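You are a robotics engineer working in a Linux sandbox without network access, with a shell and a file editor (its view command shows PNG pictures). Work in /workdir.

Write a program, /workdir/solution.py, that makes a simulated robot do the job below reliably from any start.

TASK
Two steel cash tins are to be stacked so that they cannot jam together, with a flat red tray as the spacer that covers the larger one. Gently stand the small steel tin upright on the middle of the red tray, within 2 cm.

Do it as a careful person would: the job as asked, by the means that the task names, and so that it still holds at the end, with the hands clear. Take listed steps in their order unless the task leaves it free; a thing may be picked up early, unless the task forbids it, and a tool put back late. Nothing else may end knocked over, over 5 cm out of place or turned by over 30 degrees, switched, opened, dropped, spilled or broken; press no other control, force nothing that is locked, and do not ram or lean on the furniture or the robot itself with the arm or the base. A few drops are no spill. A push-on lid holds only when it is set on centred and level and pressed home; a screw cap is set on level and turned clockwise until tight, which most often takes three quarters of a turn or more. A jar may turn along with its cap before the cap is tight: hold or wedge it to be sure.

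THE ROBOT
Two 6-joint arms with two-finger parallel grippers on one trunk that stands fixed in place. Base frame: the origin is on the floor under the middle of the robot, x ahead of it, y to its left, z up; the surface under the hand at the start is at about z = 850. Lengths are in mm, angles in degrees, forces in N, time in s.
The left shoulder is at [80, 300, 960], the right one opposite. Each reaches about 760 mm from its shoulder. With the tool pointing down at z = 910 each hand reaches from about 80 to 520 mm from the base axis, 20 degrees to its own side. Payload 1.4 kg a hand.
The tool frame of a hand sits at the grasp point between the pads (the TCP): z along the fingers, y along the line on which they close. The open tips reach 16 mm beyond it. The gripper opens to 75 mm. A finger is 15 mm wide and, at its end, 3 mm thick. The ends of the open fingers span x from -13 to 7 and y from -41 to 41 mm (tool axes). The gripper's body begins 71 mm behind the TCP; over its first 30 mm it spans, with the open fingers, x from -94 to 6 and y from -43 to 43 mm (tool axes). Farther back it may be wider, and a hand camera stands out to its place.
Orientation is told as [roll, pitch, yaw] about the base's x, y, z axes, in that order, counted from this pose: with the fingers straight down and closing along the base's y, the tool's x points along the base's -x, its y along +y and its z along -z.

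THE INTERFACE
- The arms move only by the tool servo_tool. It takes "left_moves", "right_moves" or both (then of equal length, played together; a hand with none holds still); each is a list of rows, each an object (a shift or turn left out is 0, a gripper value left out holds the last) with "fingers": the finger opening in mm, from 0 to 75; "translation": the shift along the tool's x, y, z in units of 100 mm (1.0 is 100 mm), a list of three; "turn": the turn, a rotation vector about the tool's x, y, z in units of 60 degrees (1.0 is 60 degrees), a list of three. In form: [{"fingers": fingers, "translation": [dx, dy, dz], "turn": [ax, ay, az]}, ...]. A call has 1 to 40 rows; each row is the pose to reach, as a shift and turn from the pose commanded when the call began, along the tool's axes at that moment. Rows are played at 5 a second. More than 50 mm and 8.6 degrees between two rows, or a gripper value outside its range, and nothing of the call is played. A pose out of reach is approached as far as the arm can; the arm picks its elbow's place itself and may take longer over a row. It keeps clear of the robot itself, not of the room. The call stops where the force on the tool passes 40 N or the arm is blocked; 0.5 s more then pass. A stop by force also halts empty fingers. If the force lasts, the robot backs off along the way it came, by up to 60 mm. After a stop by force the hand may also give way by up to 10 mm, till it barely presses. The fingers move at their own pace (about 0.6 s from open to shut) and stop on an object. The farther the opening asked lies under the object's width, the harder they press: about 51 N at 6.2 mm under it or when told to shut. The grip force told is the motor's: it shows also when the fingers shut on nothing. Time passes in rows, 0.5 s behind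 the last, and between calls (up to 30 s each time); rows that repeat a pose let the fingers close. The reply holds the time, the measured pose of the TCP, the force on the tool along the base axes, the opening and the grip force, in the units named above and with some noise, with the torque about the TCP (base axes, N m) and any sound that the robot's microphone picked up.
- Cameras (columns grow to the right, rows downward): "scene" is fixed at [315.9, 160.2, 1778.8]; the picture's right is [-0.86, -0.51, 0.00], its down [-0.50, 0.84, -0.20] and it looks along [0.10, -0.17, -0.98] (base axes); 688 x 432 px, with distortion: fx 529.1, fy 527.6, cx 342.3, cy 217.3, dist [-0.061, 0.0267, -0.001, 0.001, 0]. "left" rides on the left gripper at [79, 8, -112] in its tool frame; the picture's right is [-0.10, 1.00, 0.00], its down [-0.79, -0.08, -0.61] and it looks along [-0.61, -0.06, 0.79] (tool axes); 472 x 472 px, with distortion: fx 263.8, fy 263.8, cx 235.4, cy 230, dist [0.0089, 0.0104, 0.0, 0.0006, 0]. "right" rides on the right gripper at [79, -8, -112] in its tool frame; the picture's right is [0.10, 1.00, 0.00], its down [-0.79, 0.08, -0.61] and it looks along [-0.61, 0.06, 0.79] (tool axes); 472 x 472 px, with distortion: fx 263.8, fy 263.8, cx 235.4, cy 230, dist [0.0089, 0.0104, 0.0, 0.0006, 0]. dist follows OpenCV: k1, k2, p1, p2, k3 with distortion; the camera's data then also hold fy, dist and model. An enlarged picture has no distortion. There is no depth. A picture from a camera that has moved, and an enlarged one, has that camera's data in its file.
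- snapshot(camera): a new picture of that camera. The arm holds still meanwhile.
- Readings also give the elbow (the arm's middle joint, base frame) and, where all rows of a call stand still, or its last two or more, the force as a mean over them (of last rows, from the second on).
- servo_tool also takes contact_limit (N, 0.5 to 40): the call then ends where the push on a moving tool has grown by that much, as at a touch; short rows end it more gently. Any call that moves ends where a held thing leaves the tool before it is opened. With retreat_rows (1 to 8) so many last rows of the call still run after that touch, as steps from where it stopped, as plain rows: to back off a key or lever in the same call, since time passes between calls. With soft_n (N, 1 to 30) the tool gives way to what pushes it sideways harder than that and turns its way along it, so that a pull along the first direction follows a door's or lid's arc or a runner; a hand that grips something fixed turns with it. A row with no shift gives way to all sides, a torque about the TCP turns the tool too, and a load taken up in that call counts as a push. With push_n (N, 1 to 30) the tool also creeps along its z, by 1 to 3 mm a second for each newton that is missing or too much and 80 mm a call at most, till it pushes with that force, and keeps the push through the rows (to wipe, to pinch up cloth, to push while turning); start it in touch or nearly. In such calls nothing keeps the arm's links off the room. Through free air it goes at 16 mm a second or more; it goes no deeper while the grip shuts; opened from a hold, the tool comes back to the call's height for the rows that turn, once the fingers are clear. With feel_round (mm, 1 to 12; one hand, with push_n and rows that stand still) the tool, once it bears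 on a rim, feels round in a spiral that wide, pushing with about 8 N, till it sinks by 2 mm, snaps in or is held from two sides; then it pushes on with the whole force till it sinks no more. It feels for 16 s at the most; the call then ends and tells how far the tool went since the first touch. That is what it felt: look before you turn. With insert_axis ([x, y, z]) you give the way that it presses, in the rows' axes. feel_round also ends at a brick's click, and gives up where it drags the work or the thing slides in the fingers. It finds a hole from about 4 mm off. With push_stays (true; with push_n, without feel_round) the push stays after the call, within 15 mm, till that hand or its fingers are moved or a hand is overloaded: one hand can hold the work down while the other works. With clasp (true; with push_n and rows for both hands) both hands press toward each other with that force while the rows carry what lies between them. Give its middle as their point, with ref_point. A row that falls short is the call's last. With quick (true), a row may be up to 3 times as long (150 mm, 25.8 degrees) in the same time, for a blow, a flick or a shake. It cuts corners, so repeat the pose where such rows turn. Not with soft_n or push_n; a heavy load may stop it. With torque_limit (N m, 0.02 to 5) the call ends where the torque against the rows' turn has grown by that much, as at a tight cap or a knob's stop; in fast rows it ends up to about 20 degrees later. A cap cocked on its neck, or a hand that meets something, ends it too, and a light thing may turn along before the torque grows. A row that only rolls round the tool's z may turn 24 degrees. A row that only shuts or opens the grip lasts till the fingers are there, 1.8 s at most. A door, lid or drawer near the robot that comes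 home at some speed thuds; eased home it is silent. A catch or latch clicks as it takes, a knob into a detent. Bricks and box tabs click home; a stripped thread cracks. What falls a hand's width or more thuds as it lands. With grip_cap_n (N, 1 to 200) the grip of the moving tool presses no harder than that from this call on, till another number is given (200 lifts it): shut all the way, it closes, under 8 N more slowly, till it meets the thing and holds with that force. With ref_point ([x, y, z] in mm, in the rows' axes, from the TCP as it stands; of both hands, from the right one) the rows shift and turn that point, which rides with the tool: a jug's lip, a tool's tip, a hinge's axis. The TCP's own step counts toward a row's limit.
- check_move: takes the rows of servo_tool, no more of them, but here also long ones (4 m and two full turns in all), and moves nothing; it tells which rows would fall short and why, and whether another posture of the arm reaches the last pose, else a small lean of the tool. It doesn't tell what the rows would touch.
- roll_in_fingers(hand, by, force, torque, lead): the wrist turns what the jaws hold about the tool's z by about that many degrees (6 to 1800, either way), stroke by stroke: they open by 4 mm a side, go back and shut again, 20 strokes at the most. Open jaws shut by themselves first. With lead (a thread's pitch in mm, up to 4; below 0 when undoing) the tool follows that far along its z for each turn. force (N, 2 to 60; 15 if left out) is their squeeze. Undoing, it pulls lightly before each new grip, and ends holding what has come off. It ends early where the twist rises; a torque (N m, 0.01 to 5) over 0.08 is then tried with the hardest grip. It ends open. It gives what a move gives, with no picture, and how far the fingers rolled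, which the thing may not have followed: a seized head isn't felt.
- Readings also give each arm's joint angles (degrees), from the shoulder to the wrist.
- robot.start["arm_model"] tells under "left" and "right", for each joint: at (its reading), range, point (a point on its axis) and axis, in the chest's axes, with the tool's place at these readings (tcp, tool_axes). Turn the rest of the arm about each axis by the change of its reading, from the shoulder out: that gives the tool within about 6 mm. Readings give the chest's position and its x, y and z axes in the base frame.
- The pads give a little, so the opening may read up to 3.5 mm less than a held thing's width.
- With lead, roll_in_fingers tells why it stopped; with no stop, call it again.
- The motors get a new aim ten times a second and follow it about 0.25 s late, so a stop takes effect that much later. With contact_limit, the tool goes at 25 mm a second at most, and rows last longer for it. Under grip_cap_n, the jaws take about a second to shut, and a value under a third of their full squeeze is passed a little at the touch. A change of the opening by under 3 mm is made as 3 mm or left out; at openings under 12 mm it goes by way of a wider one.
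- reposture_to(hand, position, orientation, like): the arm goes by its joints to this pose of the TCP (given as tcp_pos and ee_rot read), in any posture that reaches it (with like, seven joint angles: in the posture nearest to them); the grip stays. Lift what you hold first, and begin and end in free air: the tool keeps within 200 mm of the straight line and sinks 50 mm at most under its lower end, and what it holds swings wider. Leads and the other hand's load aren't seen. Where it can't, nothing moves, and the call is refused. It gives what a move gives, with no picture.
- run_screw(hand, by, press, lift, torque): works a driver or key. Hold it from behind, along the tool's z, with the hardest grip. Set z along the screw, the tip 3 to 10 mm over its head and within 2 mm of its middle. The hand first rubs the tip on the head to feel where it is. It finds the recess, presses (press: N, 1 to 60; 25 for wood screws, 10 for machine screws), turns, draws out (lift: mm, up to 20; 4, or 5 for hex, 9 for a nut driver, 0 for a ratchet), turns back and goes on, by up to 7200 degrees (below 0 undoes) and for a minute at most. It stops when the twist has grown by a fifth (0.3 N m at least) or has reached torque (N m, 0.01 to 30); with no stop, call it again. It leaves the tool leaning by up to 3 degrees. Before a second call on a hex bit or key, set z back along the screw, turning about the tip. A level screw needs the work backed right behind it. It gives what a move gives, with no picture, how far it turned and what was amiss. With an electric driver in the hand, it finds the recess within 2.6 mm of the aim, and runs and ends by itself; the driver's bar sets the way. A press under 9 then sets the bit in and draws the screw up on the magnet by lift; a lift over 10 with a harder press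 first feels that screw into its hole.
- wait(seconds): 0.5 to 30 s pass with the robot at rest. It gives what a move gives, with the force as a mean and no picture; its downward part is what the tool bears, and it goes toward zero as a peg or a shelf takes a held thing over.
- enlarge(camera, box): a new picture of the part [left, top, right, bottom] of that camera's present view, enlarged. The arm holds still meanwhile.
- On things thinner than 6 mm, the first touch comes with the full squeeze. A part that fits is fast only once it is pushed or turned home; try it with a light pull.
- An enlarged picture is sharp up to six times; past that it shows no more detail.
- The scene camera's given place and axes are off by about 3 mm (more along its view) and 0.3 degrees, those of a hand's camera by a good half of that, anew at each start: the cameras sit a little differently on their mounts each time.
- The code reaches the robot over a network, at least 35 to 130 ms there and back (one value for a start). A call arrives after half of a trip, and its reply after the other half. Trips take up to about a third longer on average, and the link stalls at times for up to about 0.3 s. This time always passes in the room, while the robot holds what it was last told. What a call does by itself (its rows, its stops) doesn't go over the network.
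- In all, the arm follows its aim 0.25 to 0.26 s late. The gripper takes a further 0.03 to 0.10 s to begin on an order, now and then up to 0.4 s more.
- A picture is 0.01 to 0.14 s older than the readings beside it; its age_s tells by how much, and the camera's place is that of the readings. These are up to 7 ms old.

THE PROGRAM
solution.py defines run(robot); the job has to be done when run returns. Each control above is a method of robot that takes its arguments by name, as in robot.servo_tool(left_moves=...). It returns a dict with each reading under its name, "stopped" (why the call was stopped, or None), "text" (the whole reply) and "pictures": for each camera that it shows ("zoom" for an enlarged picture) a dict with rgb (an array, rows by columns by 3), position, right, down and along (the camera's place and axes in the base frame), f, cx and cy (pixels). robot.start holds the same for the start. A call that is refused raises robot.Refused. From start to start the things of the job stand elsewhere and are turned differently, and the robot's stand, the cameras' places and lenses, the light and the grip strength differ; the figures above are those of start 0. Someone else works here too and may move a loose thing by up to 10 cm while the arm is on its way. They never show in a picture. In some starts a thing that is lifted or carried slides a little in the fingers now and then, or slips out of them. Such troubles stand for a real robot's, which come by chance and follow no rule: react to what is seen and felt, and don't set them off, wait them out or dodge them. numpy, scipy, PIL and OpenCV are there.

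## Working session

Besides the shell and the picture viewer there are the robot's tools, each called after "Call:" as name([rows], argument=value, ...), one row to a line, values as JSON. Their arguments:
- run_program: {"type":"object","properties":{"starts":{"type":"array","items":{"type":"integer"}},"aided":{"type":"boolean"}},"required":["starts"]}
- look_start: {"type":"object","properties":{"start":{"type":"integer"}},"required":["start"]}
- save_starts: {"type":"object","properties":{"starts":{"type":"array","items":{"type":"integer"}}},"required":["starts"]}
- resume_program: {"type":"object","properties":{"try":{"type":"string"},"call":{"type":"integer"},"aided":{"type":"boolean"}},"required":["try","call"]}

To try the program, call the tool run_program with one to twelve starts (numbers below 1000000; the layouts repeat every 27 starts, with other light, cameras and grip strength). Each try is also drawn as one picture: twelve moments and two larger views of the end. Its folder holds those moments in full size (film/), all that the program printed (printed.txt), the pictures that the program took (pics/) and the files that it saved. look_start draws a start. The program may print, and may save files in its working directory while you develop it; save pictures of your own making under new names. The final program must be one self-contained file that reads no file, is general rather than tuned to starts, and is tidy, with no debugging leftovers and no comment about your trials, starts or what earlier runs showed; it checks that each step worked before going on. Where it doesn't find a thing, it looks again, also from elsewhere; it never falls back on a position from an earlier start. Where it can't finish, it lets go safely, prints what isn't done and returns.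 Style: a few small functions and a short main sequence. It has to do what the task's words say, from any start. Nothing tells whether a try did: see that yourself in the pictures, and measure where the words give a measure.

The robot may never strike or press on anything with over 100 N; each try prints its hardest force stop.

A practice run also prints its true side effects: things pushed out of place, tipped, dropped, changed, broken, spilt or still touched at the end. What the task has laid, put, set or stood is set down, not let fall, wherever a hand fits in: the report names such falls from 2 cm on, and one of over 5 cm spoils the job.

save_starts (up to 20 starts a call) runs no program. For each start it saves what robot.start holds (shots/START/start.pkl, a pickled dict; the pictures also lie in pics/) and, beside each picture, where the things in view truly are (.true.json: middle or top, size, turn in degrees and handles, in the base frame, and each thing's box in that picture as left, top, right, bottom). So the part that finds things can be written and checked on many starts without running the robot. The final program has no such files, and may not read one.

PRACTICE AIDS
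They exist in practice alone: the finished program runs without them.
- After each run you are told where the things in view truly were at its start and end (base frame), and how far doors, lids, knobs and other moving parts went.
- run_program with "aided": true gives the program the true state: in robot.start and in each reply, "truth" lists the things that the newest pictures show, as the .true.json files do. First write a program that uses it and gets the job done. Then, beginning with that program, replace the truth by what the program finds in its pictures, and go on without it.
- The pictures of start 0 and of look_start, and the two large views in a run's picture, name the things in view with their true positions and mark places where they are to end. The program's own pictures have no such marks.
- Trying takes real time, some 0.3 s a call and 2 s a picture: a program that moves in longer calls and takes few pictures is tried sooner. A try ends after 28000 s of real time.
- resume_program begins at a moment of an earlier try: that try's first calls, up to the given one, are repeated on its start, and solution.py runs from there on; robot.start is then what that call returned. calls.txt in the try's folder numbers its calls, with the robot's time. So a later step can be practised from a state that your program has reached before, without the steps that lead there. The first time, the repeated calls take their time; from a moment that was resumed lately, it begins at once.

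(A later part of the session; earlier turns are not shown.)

```bash
cd /workdir; cat > summ.py <<'E'
import json,pickle,sys,glob,os
for i in sorted(int(x) for x in os.listdir('shots')):
    s=pickle.load(open(f'shots/{i}/start.pkl','rb'))
    t=json.load(open(f'shots/{i}/pics/000_scene.true.json'))['things']
    print(i,'L',s['left_tcp_pos'],s['left_ee_rot'],'R',s['right_tcp_pos'],'chest',s['chest position'],'cam',s['pictures']['scene']['position'], s['pictures']['scene']['f'],s['pictures']['scene']['rgb'].shape)
    for x in t:
        if 'cash' in x['name'] or 'coin' in x['name']: print('    ',x['name'],x['centre'],x.get('size'),x.get('yaw'),x.get('foot_top_z'),x.get('box'))
    print('     others:',[(x['name'],x['centre'][:2],x['foot_top_z'][1]) for x in t if 'size' in x and not('cash' in x['name'] or 'coin' in x['name'])])
E
python3 summ.py
```

```text
0 L [398.2, 300.5, 885.6] [-0.5, -0.4, 0.0] R [397.7, -297.4, 884.4] chest [0.2, 0.2, 960.0] cam [ 315.9  160.2 1778.8] 529.1 (432, 688, 3)
     cash tin [510.0, -90.0, 867.0] [84.0, 68.0, 34.0] -90.0 [850.0, 884.0] [295, 121, 349, 181]
     cash tray [550.0, 100.0, 890.0] [160.0, 110.0, 12.0] 0.0 [884.0, 896.0] [191, 178, 298, 274]
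     coin [526.0, -116.0, 855.0] [23.0, 23.0, 2.0] -118.0 [854.0, 856.0] [317, 132, 329, 144]
     coin [526.0, -90.0, 855.0] [23.0, 23.0, 2.0] 8.0 [854.0, 856.0] [309, 144, 322, 155]
     cash tin [550.0, 100.0, 867.0] [101.0, 102.0, 34.0] -90.0 [850.0, 884.0] None
     coin [526.0, -64.0, 855.0] [23.0, 23.0, 2.0] -136.0 [854.0, 856.0] [302, 155, 314, 166]
     others: [('hand vacuum', [620.0, -359.0], 1006.0), ('filling jug', [707.0, 492.0], 990.0), ('humidifier', [770.0, 320.0], 1040.0)]
1 L [398.0, 300.3, 884.9] [-0.4, -0.3, 0.1] R [397.3, -297.7, 884.2] chest [-0.0, 0.1, 959.9] cam [ 336.9  175.4 1779.2] 544.0 (432, 688, 3)
     cash tin [510.0, 10.0, 867.0] [84.0, 68.0, 34.0] -90.0 [850.0, 884.0] [296, 148, 356, 210]
     cash tray [550.0, 200.0, 890.0] [160.0, 110.0, 12.0] 0.0 [884.0, 896.0] [178, 194, 289, 297]
     cash tin [550.0, 200.0, 867.0] [101.0, 102.0, 34.0] -90.0 [850.0, 884.0] None
     coin [526.0, 36.0, 855.0] [23.0, 23.0, 2.0] -136.0 [854.0, 856.0] [303, 180, 317, 192]
     coin [526.0, -16.0, 855.0] [23.0, 23.0, 2.0] -118.0 [854.0, 856.0] [322, 158, 336, 171]
     coin [526.0, 10.0, 855.0] [23.0, 23.0, 2.0] 8.0 [854.0, 856.0] [313, 169, 326, 182]
     others: [('hand vacuum', [620.0, -259.0], 1006.0), ('humidifier', [770.0, 420.0], 1040.0), ('kitchen scale', [800.0, 150.0], 868.0), ('filling jug', [707.0, 592.0], 990.0)]
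2 L [397.3, 300.8, 890.2] [0.6, 0.0, -0.4] R [398.1, -297.3, 888.0] chest [0.0, 0.0, 960.0] cam [ 233.4   10.8 1775.5] 544.0 (432, 688, 3)
     cash tin [510.0, -90.0, 867.0] [84.0, 68.0, 34.0] -90.0 [850.0, 884.0] [369, 175, 421, 219]
     cash tray [550.0, 100.0, 890.0] [160.0, 110.0, 12.0] 0.0 [884.0, 896.0] [251, 131, 317, 222]
     coin [526.0, -116.0, 855.0] [23.0, 23.0, 2.0] -118.0 [854.0, 856.0] [401, 184, 414, 197]
     coin [526.0, -90.0, 855.0] [23.0, 23.0, 2.0] 8.0 [854.0, 856.0] [386, 184, 400, 197]
     cash tin [550.0, 100.0, 867.0] [101.0, 102.0, 34.0] -90.0 [850.0, 884.0] None
     coin [526.0, -64.0, 855.0] [23.0, 23.0, 2.0] -136.0 [854.0, 856.0] [372, 185, 385, 197]
     others: [('hand vacuum', [620.0, -359.0], 1006.0), ('filling jug', [707.0, 492.0], 990.0), ('humidifier', [770.0, 320.0], 1040.0)]
3 L [393.6, 300.3, 892.3] [-0.5, 0.7, -0.1] R [396.8, -298.2, 884.3] chest [0.0, -0.1, 960.0] cam [ 452.8 -186.  1784. ] 544.0 (432, 688, 3)
     cash tin [510.0, -90.0, 867.0] [84.0, 68.0, 34.0] -90.0 [850.0, 884.0] [362, 284, 412, 343]
     cash tray [550.0, 100.0, 890.0] [160.0, 110.0, 12.0] 0.0 [884.0, 896.0] [383, 171, 484, 249]
     coin [526.0, -116.0, 855.0] [23.0, 23.0, 2.0] -118.0 [854.0, 856.0] [385, 325, 399, 338]
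     coin [526.0, -90.0, 855.0] [23.0, 23.0, 2.0] 8.0 [854.0, 856.0] [389, 310, 402, 323]
     cash tin [550.0, 100.0, 867.0] [101.0, 102.0, 34.0] -90.0 [850.0, 884.0] [397, 233, 453, 248]
     coin [526.0, -64.0, 855.0] [23.0, 23.0, 2.0] -136.0 [854.0, 856.0] [392, 295, 405, 308]
     others: [('hand vacuum', [620.0, -359.0], 1006.0), ('filling jug', [707.0, 492.0], 990.0), ('humidifier', [770.0, 320.0], 1040.0)]
4 L [397.9, 300.5, 885.6] [-0.5, -0.3, 0.0] R [396.4, -300.2, 884.2] chest [0.1, -0.0, 960.0] cam [ 241.4  -45.9 1779.4] 544.0 (432, 688, 3)
     cash tin [510.0, -90.0, 867.0] [84.0, 68.0, 34.0] -90.0 [850.0, 884.0] [378, 188, 435, 239]
     cash tray [550.0, 100.0, 890.0] [160.0, 110.0, 12.0] 0.0 [884.0, 896.0] [264, 114, 346, 212]
     coin [526.0, -116.0, 855.0] [23.0, 23.0, 2.0] -118.0 [854.0, 856.0] [415, 204, 428, 216]
     coin [526.0, -90.0, 855.0] [23.0, 23.0, 2.0] 8.0 [854.0, 856.0] [401, 201, 414, 213]
     cash tin [550.0, 100.0, 867.0] [101.0, 102.0, 34.0] -90.0 [850.0, 884.0] None
     coin [526.0, -64.0, 855.0] [23.0, 23.0, 2.0] -136.0 [854.0, 856.0] [386, 197, 400, 209]
     others: [('hand vacuum', [620.0, -359.0], 1006.0), ('filling jug', [707.0, 492.0], 990.0), ('humidifier', [770.0, 320.0], 1040.0)]
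5 L [398.4, 300.3, 885.8] [-0.5, -0.4, 0.0] R [397.7, -298.3, 884.4] chest [0.0, 0.1, 959.9] cam [ 181.9  -94.2 1754.7] 544.0 (432, 688, 3)
     cash tin [510.0, -90.0, 867.0] [84.0, 68.0, 34.0] -90.0 [850.0, 884.0] [380, 209, 438, 264]
     cash tray [550.0, 100.0, 890.0] [160.0, 110.0, 12.0] 0.0 [884.0, 896.0] [270, 130, 358, 225]
     coin [526.0, -116.0, 855.0] [23.0, 23.0, 2.0] -118.0 [854.0, 856.0] [419, 230, 431, 242]
     coin [526.0, -90.0, 855.0] [23.0, 23.0, 2.0] 8.0 [854.0, 856.0] [405, 225, 417, 237]
     cash tin [550.0, 100.0, 867.0] [101.0, 102.0, 34.0] -90.0 [850.0, 884.0] [332, 171, 351, 216]
     coin [526.0, -64.0, 855.0] [23.0, 23.0, 2.0] -136.0 [854.0, 856.0] [390, 220, 403, 232]
     others: [('hand vacuum', [620.0, -359.0], 1006.0), ('filling jug', [707.0, 492.0], 990.0), ('humidifier', [770.0, 320.0], 1040.0)]
6 L [396.5, 300.6, 886.0] [-0.4, 0.0, 0.0] R [398.2, -297.7, 884.0] chest [-0.1, -0.0, 960.0] cam [ 330.2 -239.6 1759.3] 544.0 (432, 688, 3)
     cash tin [510.0, -40.0, 867.0] [84.0, 68.0, 34.0] -90.0 [850.0, 884.0] [384, 278, 441, 339]
     cash tray [550.0, 150.0, 890.0] [160.0, 110.0, 12.0] 0.0 [884.0, 896.0] [346, 163, 448, 239]
     cash tin [550.0, 150.0, 867.0] [101.0, 102.0, 34.0] -90.0 [850.0, 884.0] [376, 220, 431, 240]
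     coin [526.0, -66.0, 855.0] [23.0, 23.0, 2.0] -118.0 [854.0, 856.0] [419, 315, 432, 328]
     coin [526.0, -40.0, 855.0] [23.0, 23.0, 2.0] 8.0 [854.0, 856.0] [413, 301, 427, 315]
     coin [526.0, -14.0, 855.0] [23.0, 23.0, 2.0] -136.0 [854.0, 856.0] [408, 287, 421, 300]
     others: [('hand vacuum', [620.0, -309.0], 1006.0), ('humidifier', [770.0, 370.0], 1040.0), ('filling jug', [707.0, 542.0], 990.0)]
7 L [396.3, 302.4, 884.4] [0.4, 0.2, -0.1] R [398.6, -301.9, 886.5] chest [0.2, -0.0, 960.1] cam [ 465.9  139.5 1796.6] 544.0 (432, 688, 3)
     cash tin [510.0, -40.0, 867.0] [84.0, 68.0, 34.0] -90.0 [850.0, 884.0] [243, 203, 299, 264]
     cash tray [550.0, 150.0, 890.0] [160.0, 110.0, 12.0] 0.0 [884.0, 896.0] [238, 297, 352, 399]
     cash tin [550.0, 150.0, 867.0] [101.0, 102.0, 34.0] -90.0 [850.0, 884.0] None
     coin [526.0, -66.0, 855.0] [23.0, 23.0, 2.0] -118.0 [854.0, 856.0] [251, 220, 264, 232]
     coin [526.0, -40.0, 855.0] [23.0, 23.0, 2.0] 8.0 [854.0, 856.0] [257, 233, 270, 246]
     coin [526.0, -14.0, 855.0] [23.0, 23.0, 2.0] -136.0 [854.0, 856.0] [264, 246, 277, 259]
     others: [('hand vacuum', [620.0, -309.0], 1006.0), ('humidifier', [770.0, 370.0], 1040.0), ('filling jug', [707.0, 542.0], 990.0)]
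8 L [398.0, 300.8, 884.5] [-0.5, -0.2, 0.1] R [396.1, -297.1, 884.2] chest [-0.1, 0.1, 960.2] cam [ 160.9   -1.9 1752.8] 544.0 (432, 688, 3)
     cash tin [510.0, -140.0, 867.0] [84.0, 68.0, 34.0] -90.0 [850.0, 884.0] [399, 196, 451, 239]
     cash tray [550.0, 50.0, 890.0] [160.0, 110.0, 12.0] 0.0 [884.0, 896.0] [282, 148, 348, 234]
     coin [526.0, -166.0, 855.0] [23.0, 23.0, 2.0] -118.0 [854.0, 856.0] [431, 206, 444, 218]
     coin [526.0, -140.0, 855.0] [23.0, 23.0, 2.0] 8.0 [854.0, 856.0] [417, 206, 429, 217]
     coin [526.0, -114.0, 855.0] [23.0, 23.0, 2.0] -136.0 [854.0, 856.0] [403, 206, 414, 217]
     cash tin [550.0, 50.0, 867.0] [101.0, 102.0, 34.0] -90.0 [850.0, 884.0] None
     others: [('hand vacuum', [620.0, -409.0], 1006.0), ('filling jug', [707.0, 442.0], 990.0), ('humidifier', [770.0, 270.0], 1040.0)]
9 L [394.7, 301.8, 891.5] [0.4, 0.7, -0.1] R [397.8, -297.5, 884.3] chest [-0.1, -0.0, 959.9] cam [ 553.2 -203.3 1772.1] 544.0 (432, 688, 3)
     cash tin [510.0, -140.0, 867.0] [84.0, 68.0, 34.0] -90.0 [850.0, 884.0] [315, 283, 378, 348]
     cash tray [550.0, 50.0, 890.0] [160.0, 110.0, 12.0] 0.0 [884.0, 896.0] [383, 191, 494, 296]
     coin [526.0, -166.0, 855.0] [23.0, 23.0, 2.0] -118.0 [854.0, 856.0] [337, 329, 351, 343]
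     coin [526.0, -140.0, 855.0] [23.0, 23.0, 2.0] 8.0 [854.0, 856.0] [347, 316, 361, 330]
     coin [526.0, -114.0, 855.0] [23.0, 23.0, 2.0] -136.0 [854.0, 856.0] [357, 304, 370, 318]
     cash tin [550.0, 50.0, 867.0] [101.0, 102.0, 34.0] -90.0 [850.0, 884.0] [395, 249, 441, 288]
     others: [('hand vacuum', [620.0, -409.0], 1006.0), ('filling jug', [707.0, 442.0], 990.0), ('humidifier', [770.0, 270.0], 1040.0)]
10 L [398.1, 300.6, 885.9] [0.5, -0.3, -0.4] R [398.9, -300.5, 884.9] chest [-0.0, -0.1, 959.9] cam [ 174.3 -139.3 1744.9] 544.0 (432, 688, 3)
     cash tin [510.0, -40.0, 867.0] [84.0, 68.0, 34.0] -90.0 [850.0, 884.0] [352, 209, 413, 267]
     cash tray [550.0, 150.0, 890.0] [160.0, 110.0, 12.0] 0.0 [884.0, 896.0] [250, 123, 343, 216]
     cash tin [550.0, 150.0, 867.0] [101.0, 102.0, 34.0] -90.0 [850.0, 884.0] [307, 165, 335, 211]
     coin [526.0, -66.0, 855.0] [23.0, 23.0, 2.0] -118.0 [854.0, 856.0] [392, 234, 405, 245]
     coin [526.0, -40.0, 855.0] [23.0, 23.0, 2.0] 8.0 [854.0, 856.0] [379, 227, 392, 240]
     coin [526.0, -14.0, 855.0] [23.0, 23.0, 2.0] -136.0 [854.0, 856.0] [366, 221, 379, 233]
     others: [('hand vacuum', [620.0, -309.0], 1006.0), ('humidifier', [770.0, 370.0], 1040.0), ('filling jug', [707.0, 542.0], 990.0)]
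11 L [393.2, 301.5, 889.7] [0.4, 0.9, -0.3] R [397.7, -298.3, 884.9] chest [0.1, -0.2, 960.0] cam [ 273.6  -86.8 1782.6] 544.0 (432, 688, 3)
     cash tin [510.0, 10.0, 867.0] [84.0, 68.0, 34.0] -90.0 [850.0, 884.0] [335, 192, 395, 250]
     cash tray [550.0, 200.0, 890.0] [160.0, 110.0, 12.0] 0.0 [884.0, 896.0] [236, 98, 332, 195]
     cash tin [550.0, 200.0, 867.0] [101.0, 102.0, 34.0] -90.0 [850.0, 884.0] [293, 144, 324, 188]
     coin [526.0, 36.0, 855.0] [23.0, 23.0, 2.0] -136.0 [854.0, 856.0] [351, 202, 363, 214]
     coin [526.0, -16.0, 855.0] [23.0, 23.0, 2.0] -118.0 [854.0, 856.0] [375, 216, 388, 229]
     coin [526.0, 10.0, 855.0] [23.0, 23.0, 2.0] 8.0 [854.0, 856.0] [363, 209, 375, 221]
     others: [('hand vacuum', [620.0, -259.0], 1006.0), ('humidifier', [770.0, 420.0], 1040.0), ('filling jug', [707.0, 592.0], 990.0), ('kitchen scale', [800.0, 150.0], 868.0)]
12 L [399.5, 299.8, 886.4] [0.4, -0.7, -0.5] R [399.9, -299.1, 884.8] chest [0.1, -0.1, 960.0] cam [ 344.4  121.4 2144.4] 544.0 (432, 688, 3)
     cash tin [510.0, -40.0, 867.0] [84.0, 68.0, 34.0] -90.0 [850.0, 884.0] [312, 153, 355, 198]
     cash tray [550.0, 150.0, 890.0] [160.0, 110.0, 12.0] 0.0 [884.0, 896.0] [228, 188, 307, 264]
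     cash tin [550.0, 150.0, 867.0] [101.0, 102.0, 34.0] -90.0 [850.0, 884.0] None
     coin [526.0, -66.0, 855.0] [23.0, 23.0, 2.0] -118.0 [854.0, 856.0] [331, 159, 340, 168]
     coin [526.0, -40.0, 855.0] [23.0, 23.0, 2.0] 8.0 [854.0, 856.0] [323, 168, 333, 177]
     coin [526.0, -14.0, 855.0] [23.0, 23.0, 2.0] -136.0 [854.0, 856.0] [317, 176, 326, 185]
     others: [('hand vacuum', [620.0, -309.0], 1006.0), ('humidifier', [770.0, 370.0], 1040.0), ('filling jug', [707.0, 542.0], 990.0)]
13 L [307.3, 297.5, 885.9] [-0.5, -0.5, -0.7] R [399.7, -299.6, 884.9] chest [0.1, -0.1, 960.1] cam [ 139.4  -75.3 1766.1] 544.0 (432, 688, 3)
     cash tin [460.0, 10.0, 867.0] [84.0, 68.0, 34.0] -90.0 [850.0, 884.0] [322, 202, 378, 255]
     cash tray [500.0, 200.0, 890.0] [160.0, 110.0, 12.0] 0.0 [884.0, 896.0] [210, 129, 297, 221]
     cash tin [500.0, 200.0, 867.0] [101.0, 102.0, 34.0] -90.0 [850.0, 884.0] [271, 165, 292, 215]
     coin [476.0, -16.0, 855.0] [23.0, 23.0, 2.0] -118.0 [854.0, 856.0] [360, 221, 372, 233]
     coin [476.0, 36.0, 855.0] [23.0, 23.0, 2.0] -136.0 [854.0, 856.0] [332, 213, 345, 225]
     coin [476.0, 10.0, 855.0] [23.0, 23.0, 2.0] 8.0 [854.0, 856.0] [346, 217, 359, 229]
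     others: [('hand vacuum', [570.0, -259.0], 1006.0), ('humidifier', [720.0, 420.0], 1040.0), ('room shampoo bottle', [830.0, -200.0], 998.0)]
14 L [398.2, 298.1, 885.6] [-0.1, -0.3, -0.5] R [393.4, -300.2, 884.6] chest [0.1, 0.2, 960.0] cam [ 263.8   24.6 1791.5] 544.0 (432, 688, 3)
     cash tin [460.0, -40.0, 867.0] [84.0, 68.0, 34.0] -90.0 [850.0, 884.0] [333, 150, 388, 199]
     cash tray [500.0, 150.0, 890.0] [160.0, 110.0, 12.0] 0.0 [884.0, 896.0] [208, 119, 284, 219]
     cash tin [500.0, 150.0, 867.0] [101.0, 102.0, 34.0] -90.0 [850.0, 884.0] None
     coin [476.0, -66.0, 855.0] [23.0, 23.0, 2.0] -118.0 [854.0, 856.0] [366, 159, 380, 172]
     coin [476.0, -40.0, 855.0] [23.0, 23.0, 2.0] 8.0 [854.0, 856.0] [352, 162, 365, 174]
     coin [476.0, -14.0, 855.0] [23.0, 23.0, 2.0] -136.0 [854.0, 856.0] [337, 164, 351, 177]
     others: [('hand vacuum', [570.0, -309.0], 1006.0), ('humidifier', [720.0, 370.0], 1040.0), ('filling jug', [657.0, 542.0], 990.0), ('kitchen scale', [750.0, 100.0], 868.0)]
15 L [397.4, 299.5, 885.7] [0.5, -0.1, -0.5] R [398.1, -302.7, 884.7] chest [-0.0, -0.1, 960.0] cam [ 264.1  -26.2 1793.4] 544.0 (432, 688, 3)
     cash tin [460.0, -90.0, 867.0] [84.0, 68.0, 34.0] -90.0 [850.0, 884.0] [370, 166, 424, 214]
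     cash tray [500.0, 100.0, 890.0] [160.0, 110.0, 12.0] 0.0 [884.0, 896.0] [252, 98, 330, 197]
     coin [476.0, -116.0, 855.0] [23.0, 23.0, 2.0] -118.0 [854.0, 856.0] [405, 178, 418, 192]
     cash tin [500.0, 100.0, 867.0] [101.0, 102.0, 34.0] -90.0 [850.0, 884.0] None
     coin [476.0, -90.0, 855.0] [23.0, 23.0, 2.0] 8.0 [854.0, 856.0] [390, 177, 404, 189]
     coin [476.0, -64.0, 855.0] [23.0, 23.0, 2.0] -136.0 [854.0, 856.0] [376, 174, 389, 187]
     others: [('hand vacuum', [570.0, -359.0], 1006.0), ('humidifier', [720.0, 320.0], 1040.0), ('filling jug', [657.0, 492.0], 990.0), ('room shampoo bottle', [830.0, -300.0], 998.0)]
16 L [397.2, 302.8, 886.3] [0.4, -0.2, 0.0] R [399.2, -302.4, 884.8] chest [-0.1, 0.0, 960.0] cam [ 236.7   87.9 1785.4] 544.0 (432, 688, 3)
     cash tin [460.0, -190.0, 867.0] [84.0, 68.0, 34.0] -90.0 [850.0, 884.0] [375, 146, 436, 204]
     cash tray [500.0, 0.0, 890.0] [160.0, 110.0, 12.0] 0.0 [884.0, 896.0] [253, 157, 351, 261]
     coin [476.0, -216.0, 855.0] [23.0, 23.0, 2.0] -118.0 [854.0, 856.0] [405, 158, 418, 169]
     coin [476.0, -190.0, 855.0] [23.0, 23.0, 2.0] 8.0 [854.0, 856.0] [393, 164, 406, 177]
     coin [476.0, -164.0, 855.0] [23.0, 23.0, 2.0] -136.0 [854.0, 856.0] [382, 172, 394, 183]
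     cash tin [500.0, 0.0, 867.0] [101.0, 102.0, 34.0] -90.0 [850.0, 884.0] None
     others: [('hand vacuum', [570.0, -459.0], 1006.0), ('filling jug', [657.0, 392.0], 990.0), ('humidifier', [720.0, 220.0], 1040.0), ('kitchen scale', [750.0, -50.0], 868.0), ('shampoo stock bottle', [830.0, -280.0], 1048.0), ('room shampoo bottle', [830.0, -400.0], 998.0)]
17 L [398.1, 299.3, 886.2] [-0.3, -0.3, -0.3] R [397.6, -299.3, 884.6] chest [0.0, 0.1, 959.9] cam [ 318.    89.7 1793.7] 544.0 (432, 688, 3)
     cash tin [460.0, -40.0, 867.0] [84.0, 68.0, 34.0] -90.0 [850.0, 884.0] [298, 144, 359, 206]
     cash tray [500.0, 150.0, 890.0] [160.0, 110.0, 12.0] 0.0 [884.0, 896.0] [180, 186, 288, 293]
     cash tin [500.0, 150.0, 867.0] [101.0, 102.0, 34.0] -90.0 [850.0, 884.0] None
     coin [476.0, -66.0, 855.0] [23.0, 23.0, 2.0] -118.0 [854.0, 856.0] [326, 154, 338, 166]
     coin [476.0, -40.0, 855.0] [23.0, 23.0, 2.0] 8.0 [854.0, 856.0] [316, 164, 328, 177]
     coin [476.0, -14.0, 855.0] [23.0, 23.0, 2.0] -136.0 [854.0, 856.0] [306, 175, 318, 188]
     others: [('hand vacuum', [570.0, -309.0], 1006.0), ('humidifier', [720.0, 370.0], 1040.0), ('filling jug', [657.0, 542.0], 990.0), ('kitchen scale', [750.0, 100.0], 868.0)]
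18 L [397.0, 300.2, 885.9] [0.4, 0.0, -0.5] R [398.6, -303.1, 884.8] chest [-0.1, 0.1, 960.0] cam [ 297.9   19.8 1799.1] 544.0 (432, 688, 3)
     cash tin [460.0, -140.0, 867.0] [84.0, 68.0, 34.0] -90.0 [850.0, 884.0] [388, 138, 445, 188]
     cash tray [500.0, 50.0, 890.0] [160.0, 110.0, 12.0] 0.0 [884.0, 896.0] [263, 109, 343, 212]
     coin [476.0, -166.0, 855.0] [23.0, 23.0, 2.0] -118.0 [854.0, 856.0] [421, 147, 434, 159]
     coin [476.0, -140.0, 855.0] [23.0, 23.0, 2.0] 8.0 [854.0, 856.0] [407, 150, 420, 163]
     coin [476.0, -114.0, 855.0] [23.0, 23.0, 2.0] -136.0 [854.0, 856.0] [393, 153, 405, 165]
     cash tin [500.0, 50.0, 867.0] [101.0, 102.0, 34.0] -90.0 [850.0, 884.0] None
     others: [('hand vacuum', [570.0, -409.0], 1006.0), ('filling jug', [657.0, 442.0], 990.0), ('humidifier', [720.0, 270.0], 1040.0), ('shampoo stock bottle', [830.0, -230.0], 1048.0)]
19 L [396.2, 301.2, 894.7] [0.5, 0.3, -0.4] R [398.3, -298.2, 884.3] chest [-0.1, -0.1, 959.9] cam [ 184.4  -82.9 1757.9] 544.0 (432, 688, 3)
     cash tin [510.0, -40.0, 867.0] [84.0, 68.0, 34.0] -90.0 [850.0, 884.0] [351, 206, 409, 260]
     cash tray [550.0, 150.0, 890.0] [160.0, 110.0, 12.0] 0.0 [884.0, 896.0] [240, 130, 328, 223]
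     cash tin [550.0, 150.0, 867.0] [101.0, 102.0, 34.0] -90.0 [850.0, 884.0] [302, 168, 322, 216]
     coin [526.0, -66.0, 855.0] [23.0, 23.0, 2.0] -118.0 [854.0, 856.0] [390, 226, 402, 238]
     coin [526.0, -40.0, 855.0] [23.0, 23.0, 2.0] 8.0 [854.0, 856.0] [375, 221, 388, 234]
     coin [526.0, -14.0, 855.0] [23.0, 23.0, 2.0] -136.0 [854.0, 856.0] [361, 216, 374, 229]
     others: [('hand vacuum', [620.0, -309.0], 1006.0), ('humidifier', [770.0, 370.0], 1040.0), ('filling jug', [707.0, 542.0], 990.0)]
20 L [396.7, 303.0, 886.1] [0.5, 0.0, 0.0] R [398.4, -301.0, 885.0] chest [0.1, 0.2, 959.7] cam [  90.5  -80.6 1739.6] 544.0 (432, 688, 3)
     cash tin [460.0, -40.0, 867.0] [84.0, 68.0, 34.0] -90.0 [850.0, 884.0] [338, 207, 394, 259]
     cash tray [500.0, 150.0, 890.0] [160.0, 110.0, 12.0] 0.0 [884.0, 896.0] [223, 140, 307, 231]
     cash tin [500.0, 150.0, 867.0] [101.0, 102.0, 34.0] -90.0 [850.0, 884.0] [287, 176, 302, 224]
     coin [476.0, -66.0, 855.0] [23.0, 23.0, 2.0] -118.0 [854.0, 856.0] [375, 225, 389, 237]
     coin [476.0, -40.0, 855.0] [23.0, 23.0, 2.0] 8.0 [854.0, 856.0] [361, 221, 374, 234]
     coin [476.0, -14.0, 855.0] [23.0, 23.0, 2.0] -136.0 [854.0, 856.0] [347, 219, 360, 231]
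     others: [('hand vacuum', [570.0, -309.0], 1006.0), ('humidifier', [720.0, 370.0], 1040.0), ('filling jug', [657.0, 542.0], 990.0), ('kitchen scale', [750.0, 100.0], 868.0)]
21 L [398.7, 300.2, 886.2] [0.5, -0.4, -0.6] R [397.6, -296.4, 884.4] chest [-0.1, -0.1, 960.0] cam [ 250.9  167.3 1762.5] 544.0 (432, 688, 3)
     cash tin [510.0, -40.0, 867.0] [84.0, 68.0, 34.0] -90.0 [850.0, 884.0] [309, 146, 369, 207]
     cash tray [550.0, 150.0, 890.0] [160.0, 110.0, 12.0] 0.0 [884.0, 896.0] [184, 169, 288, 276]
     cash tin [550.0, 150.0, 867.0] [101.0, 102.0, 34.0] -90.0 [850.0, 884.0] None
     coin [526.0, -66.0, 855.0] [23.0, 23.0, 2.0] -118.0 [854.0, 856.0] [338, 158, 351, 169]
     coin [526.0, -40.0, 855.0] [23.0, 23.0, 2.0] 8.0 [854.0, 856.0] [327, 166, 340, 178]
     coin [526.0, -14.0, 855.0] [23.0, 23.0, 2.0] -136.0 [854.0, 856.0] [316, 175, 328, 187]
     others: [('hand vacuum', [620.0, -309.0], 1006.0), ('humidifier', [770.0, 370.0], 1040.0), ('filling jug', [707.0, 542.0], 990.0), ('kitchen scale', [800.0, 100.0], 868.0)]
22 L [398.4, 301.0, 887.1] [0.3, -0.5, -0.2] R [394.2, -298.2, 884.4] chest [0.2, 0.0, 959.9] cam [ 157.1 -125.  1741.2] 544.0 (432, 688, 3)
     cash tin [510.0, -140.0, 867.0] [84.0, 68.0, 34.0] -90.0 [850.0, 884.0] [408, 221, 470, 279]
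     cash tray [550.0, 50.0, 890.0] [160.0, 110.0, 12.0] 0.0 [884.0, 896.0] [301, 135, 393, 231]
     coin [526.0, -166.0, 855.0] [23.0, 23.0, 2.0] -118.0 [854.0, 856.0] [448, 245, 462, 257]
     coin [526.0, -140.0, 855.0] [23.0, 23.0, 2.0] 8.0 [854.0, 856.0] [434, 239, 448, 251]
     coin [526.0, -114.0, 855.0] [23.0, 23.0, 2.0] -136.0 [854.0, 856.0] [420, 232, 433, 245]
     cash tin [550.0, 50.0, 867.0] [101.0, 102.0, 34.0] -90.0 [850.0, 884.0] None
     others: [('hand vacuum', [620.0, -409.0], 1006.0), ('filling jug', [707.0, 442.0], 990.0), ('humidifier', [770.0, 270.0], 1040.0)]
23 L [396.9, 301.2, 885.7] [0.0, 0.0, -0.2] R [397.1, -302.2, 884.7] chest [-0.0, 0.0, 960.0] cam [ 337.6   14.2 1803.3] 544.0 (432, 688, 3)
     cash tin [460.0, -140.0, 867.0] [84.0, 68.0, 34.0] -90.0 [850.0, 884.0] [383, 136, 440, 186]
     cash tray [500.0, 50.0, 890.0] [160.0, 110.0, 12.0] 0.0 [884.0, 896.0] [258, 109, 339, 212]
     coin [476.0, -166.0, 855.0] [23.0, 23.0, 2.0] -118.0 [854.0, 856.0] [416, 145, 429, 157]
     coin [476.0, -140.0, 855.0] [23.0, 23.0, 2.0] 8.0 [854.0, 856.0] [402, 148, 414, 160]
     coin [476.0, -114.0, 855.0] [23.0, 23.0, 2.0] -136.0 [854.0, 856.0] [388, 150, 400, 164]
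     cash tin [500.0, 50.0, 867.0] [101.0, 102.0, 34.0] -90.0 [850.0, 884.0] None
     others: [('hand vacuum', [570.0, -409.0], 1006.0), ('filling jug', [657.0, 442.0], 990.0), ('humidifier', [720.0, 270.0], 1040.0)]
24 L [397.6, 302.6, 885.0] [0.3, -0.2, 0.0] R [398.1, -296.9, 884.1] chest [0.0, -0.1, 960.0] cam [ 188.8   69.5 1761.4] 544.0 (432, 688, 3)
     cash tin [510.0, -90.0, 867.0] [84.0, 68.0, 34.0] -90.0 [850.0, 884.0] [354, 177, 410, 228]
     cash tray [550.0, 100.0, 890.0] [160.0, 110.0, 12.0] 0.0 [884.0, 896.0] [230, 156, 311, 254]
     coin [526.0, -116.0, 855.0] [23.0, 23.0, 2.0] -118.0 [854.0, 856.0] [386, 188, 399, 199]
     coin [526.0, -90.0, 855.0] [23.0, 23.0, 2.0] 8.0 [854.0, 856.0] [372, 191, 385, 203]
     cash tin [550.0, 100.0, 867.0] [101.0, 102.0, 34.0] -90.0 [850.0, 884.0] None
     coin [526.0, -64.0, 855.0] [23.0, 23.0, 2.0] -136.0 [854.0, 856.0] [359, 195, 371, 207]
     others: [('hand vacuum', [620.0, -359.0], 1006.0), ('filling jug', [707.0, 492.0], 990.0), ('humidifier', [770.0, 320.0], 1040.0)]
25 L [397.6, 298.4, 885.0] [-0.3, -0.1, -0.4] R [396.9, -299.7, 884.4] chest [0.0, 0.1, 960.0] cam [ 529.9  202.6 1763.8] 544.0 (432, 688, 3)
     cash tin [460.0, -40.0, 867.0] [84.0, 68.0, 34.0] -90.0 [850.0, 884.0] [248, 222, 310, 287]
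     cash tray [500.0, 150.0, 890.0] [160.0, 110.0, 12.0] 0.0 [884.0, 896.0] [274, 299, 393, 416]
     cash tin [500.0, 150.0, 867.0] [101.0, 102.0, 34.0] -90.0 [850.0, 884.0] None
     coin [476.0, -66.0, 855.0] [23.0, 23.0, 2.0] -118.0 [854.0, 856.0] [257, 245, 270, 258]
     coin [476.0, -40.0, 855.0] [23.0, 23.0, 2.0] 8.0 [854.0, 856.0] [266, 255, 279, 269]
     coin [476.0, -14.0, 855.0] [23.0, 23.0, 2.0] -136.0 [854.0, 856.0] [276, 267, 289, 280]
     others: [('hand vacuum', [570.0, -309.0], 1006.0), ('humidifier', [720.0, 370.0], 1040.0), ('filling jug', [657.0, 542.0], 990.0), ('kitchen scale', [750.0, 100.0], 868.0), ('room shampoo bottle', [830.0, -250.0], 998.0), ('bottle cap', [830.0, -250.0], 1001.0)]
26 L [398.1, 298.1, 884.5] [-0.4, -0.2, -0.4] R [398.7, -299.4, 884.1] chest [0.1, 0.2, 959.9] cam [ 339.8  169.1 1781.3] 461.9 (432, 688, 3)
     cash tin [460.0, -140.0, 867.0] [84.0, 68.0, 34.0] -90.0 [850.0, 884.0] [276, 129, 313, 174]
     cash tray [500.0, 50.0, 890.0] [160.0, 110.0, 12.0] 0.0 [884.0, 896.0] [222, 209, 308, 270]
     coin [476.0, -166.0, 855.0] [23.0, 23.0, 2.0] -118.0 [854.0, 856.0] [284, 136, 294, 146]
     coin [476.0, -140.0, 855.0] [23.0, 23.0, 2.0] 8.0 [854.0, 856.0] [283, 148, 293, 159]
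     coin [476.0, -114.0, 855.0] [23.0, 23.0, 2.0] -136.0 [854.0, 856.0] [282, 159, 293, 168]
     cash tin [500.0, 50.0, 867.0] [101.0, 102.0, 34.0] -90.0 [850.0, 884.0] None
     others: [('hand vacuum', [570.0, -409.0], 1006.0), ('filling jug', [657.0, 442.0], 990.0), ('humidifier', [720.0, 270.0], 1040.0), ('room shampoo bottle', [830.0, -350.0], 998.0), ('shampoo stock bottle', [830.0, -230.0], 1048.0), ('bottle cap', [830.0, -350.0], 1001.0)]
```

```bash
cd /workdir; cat > mont.py <<'E'
import json,pickle,sys,numpy as np,cv2
tiles=[]
for i in range(27):
    s=pickle.load(open(f'shots/{i}/start.pkl','rb'))
    im=s['pictures']['scene']['rgb'][:,:,::-1].copy()
    cv2.putText(im,str(i),(5,25),0,1,(255,0,255),2)
    tiles.append(im)
for k in range(3):
    t=tiles[9*k:9*k+9]
    cv2.imwrite(f'pics/m{k}.png',np.vstack([np.hstack(t[3*r:3*r+3]) for r in range(3)]))
E
python3 mont.py
```

```text
(no output)
```

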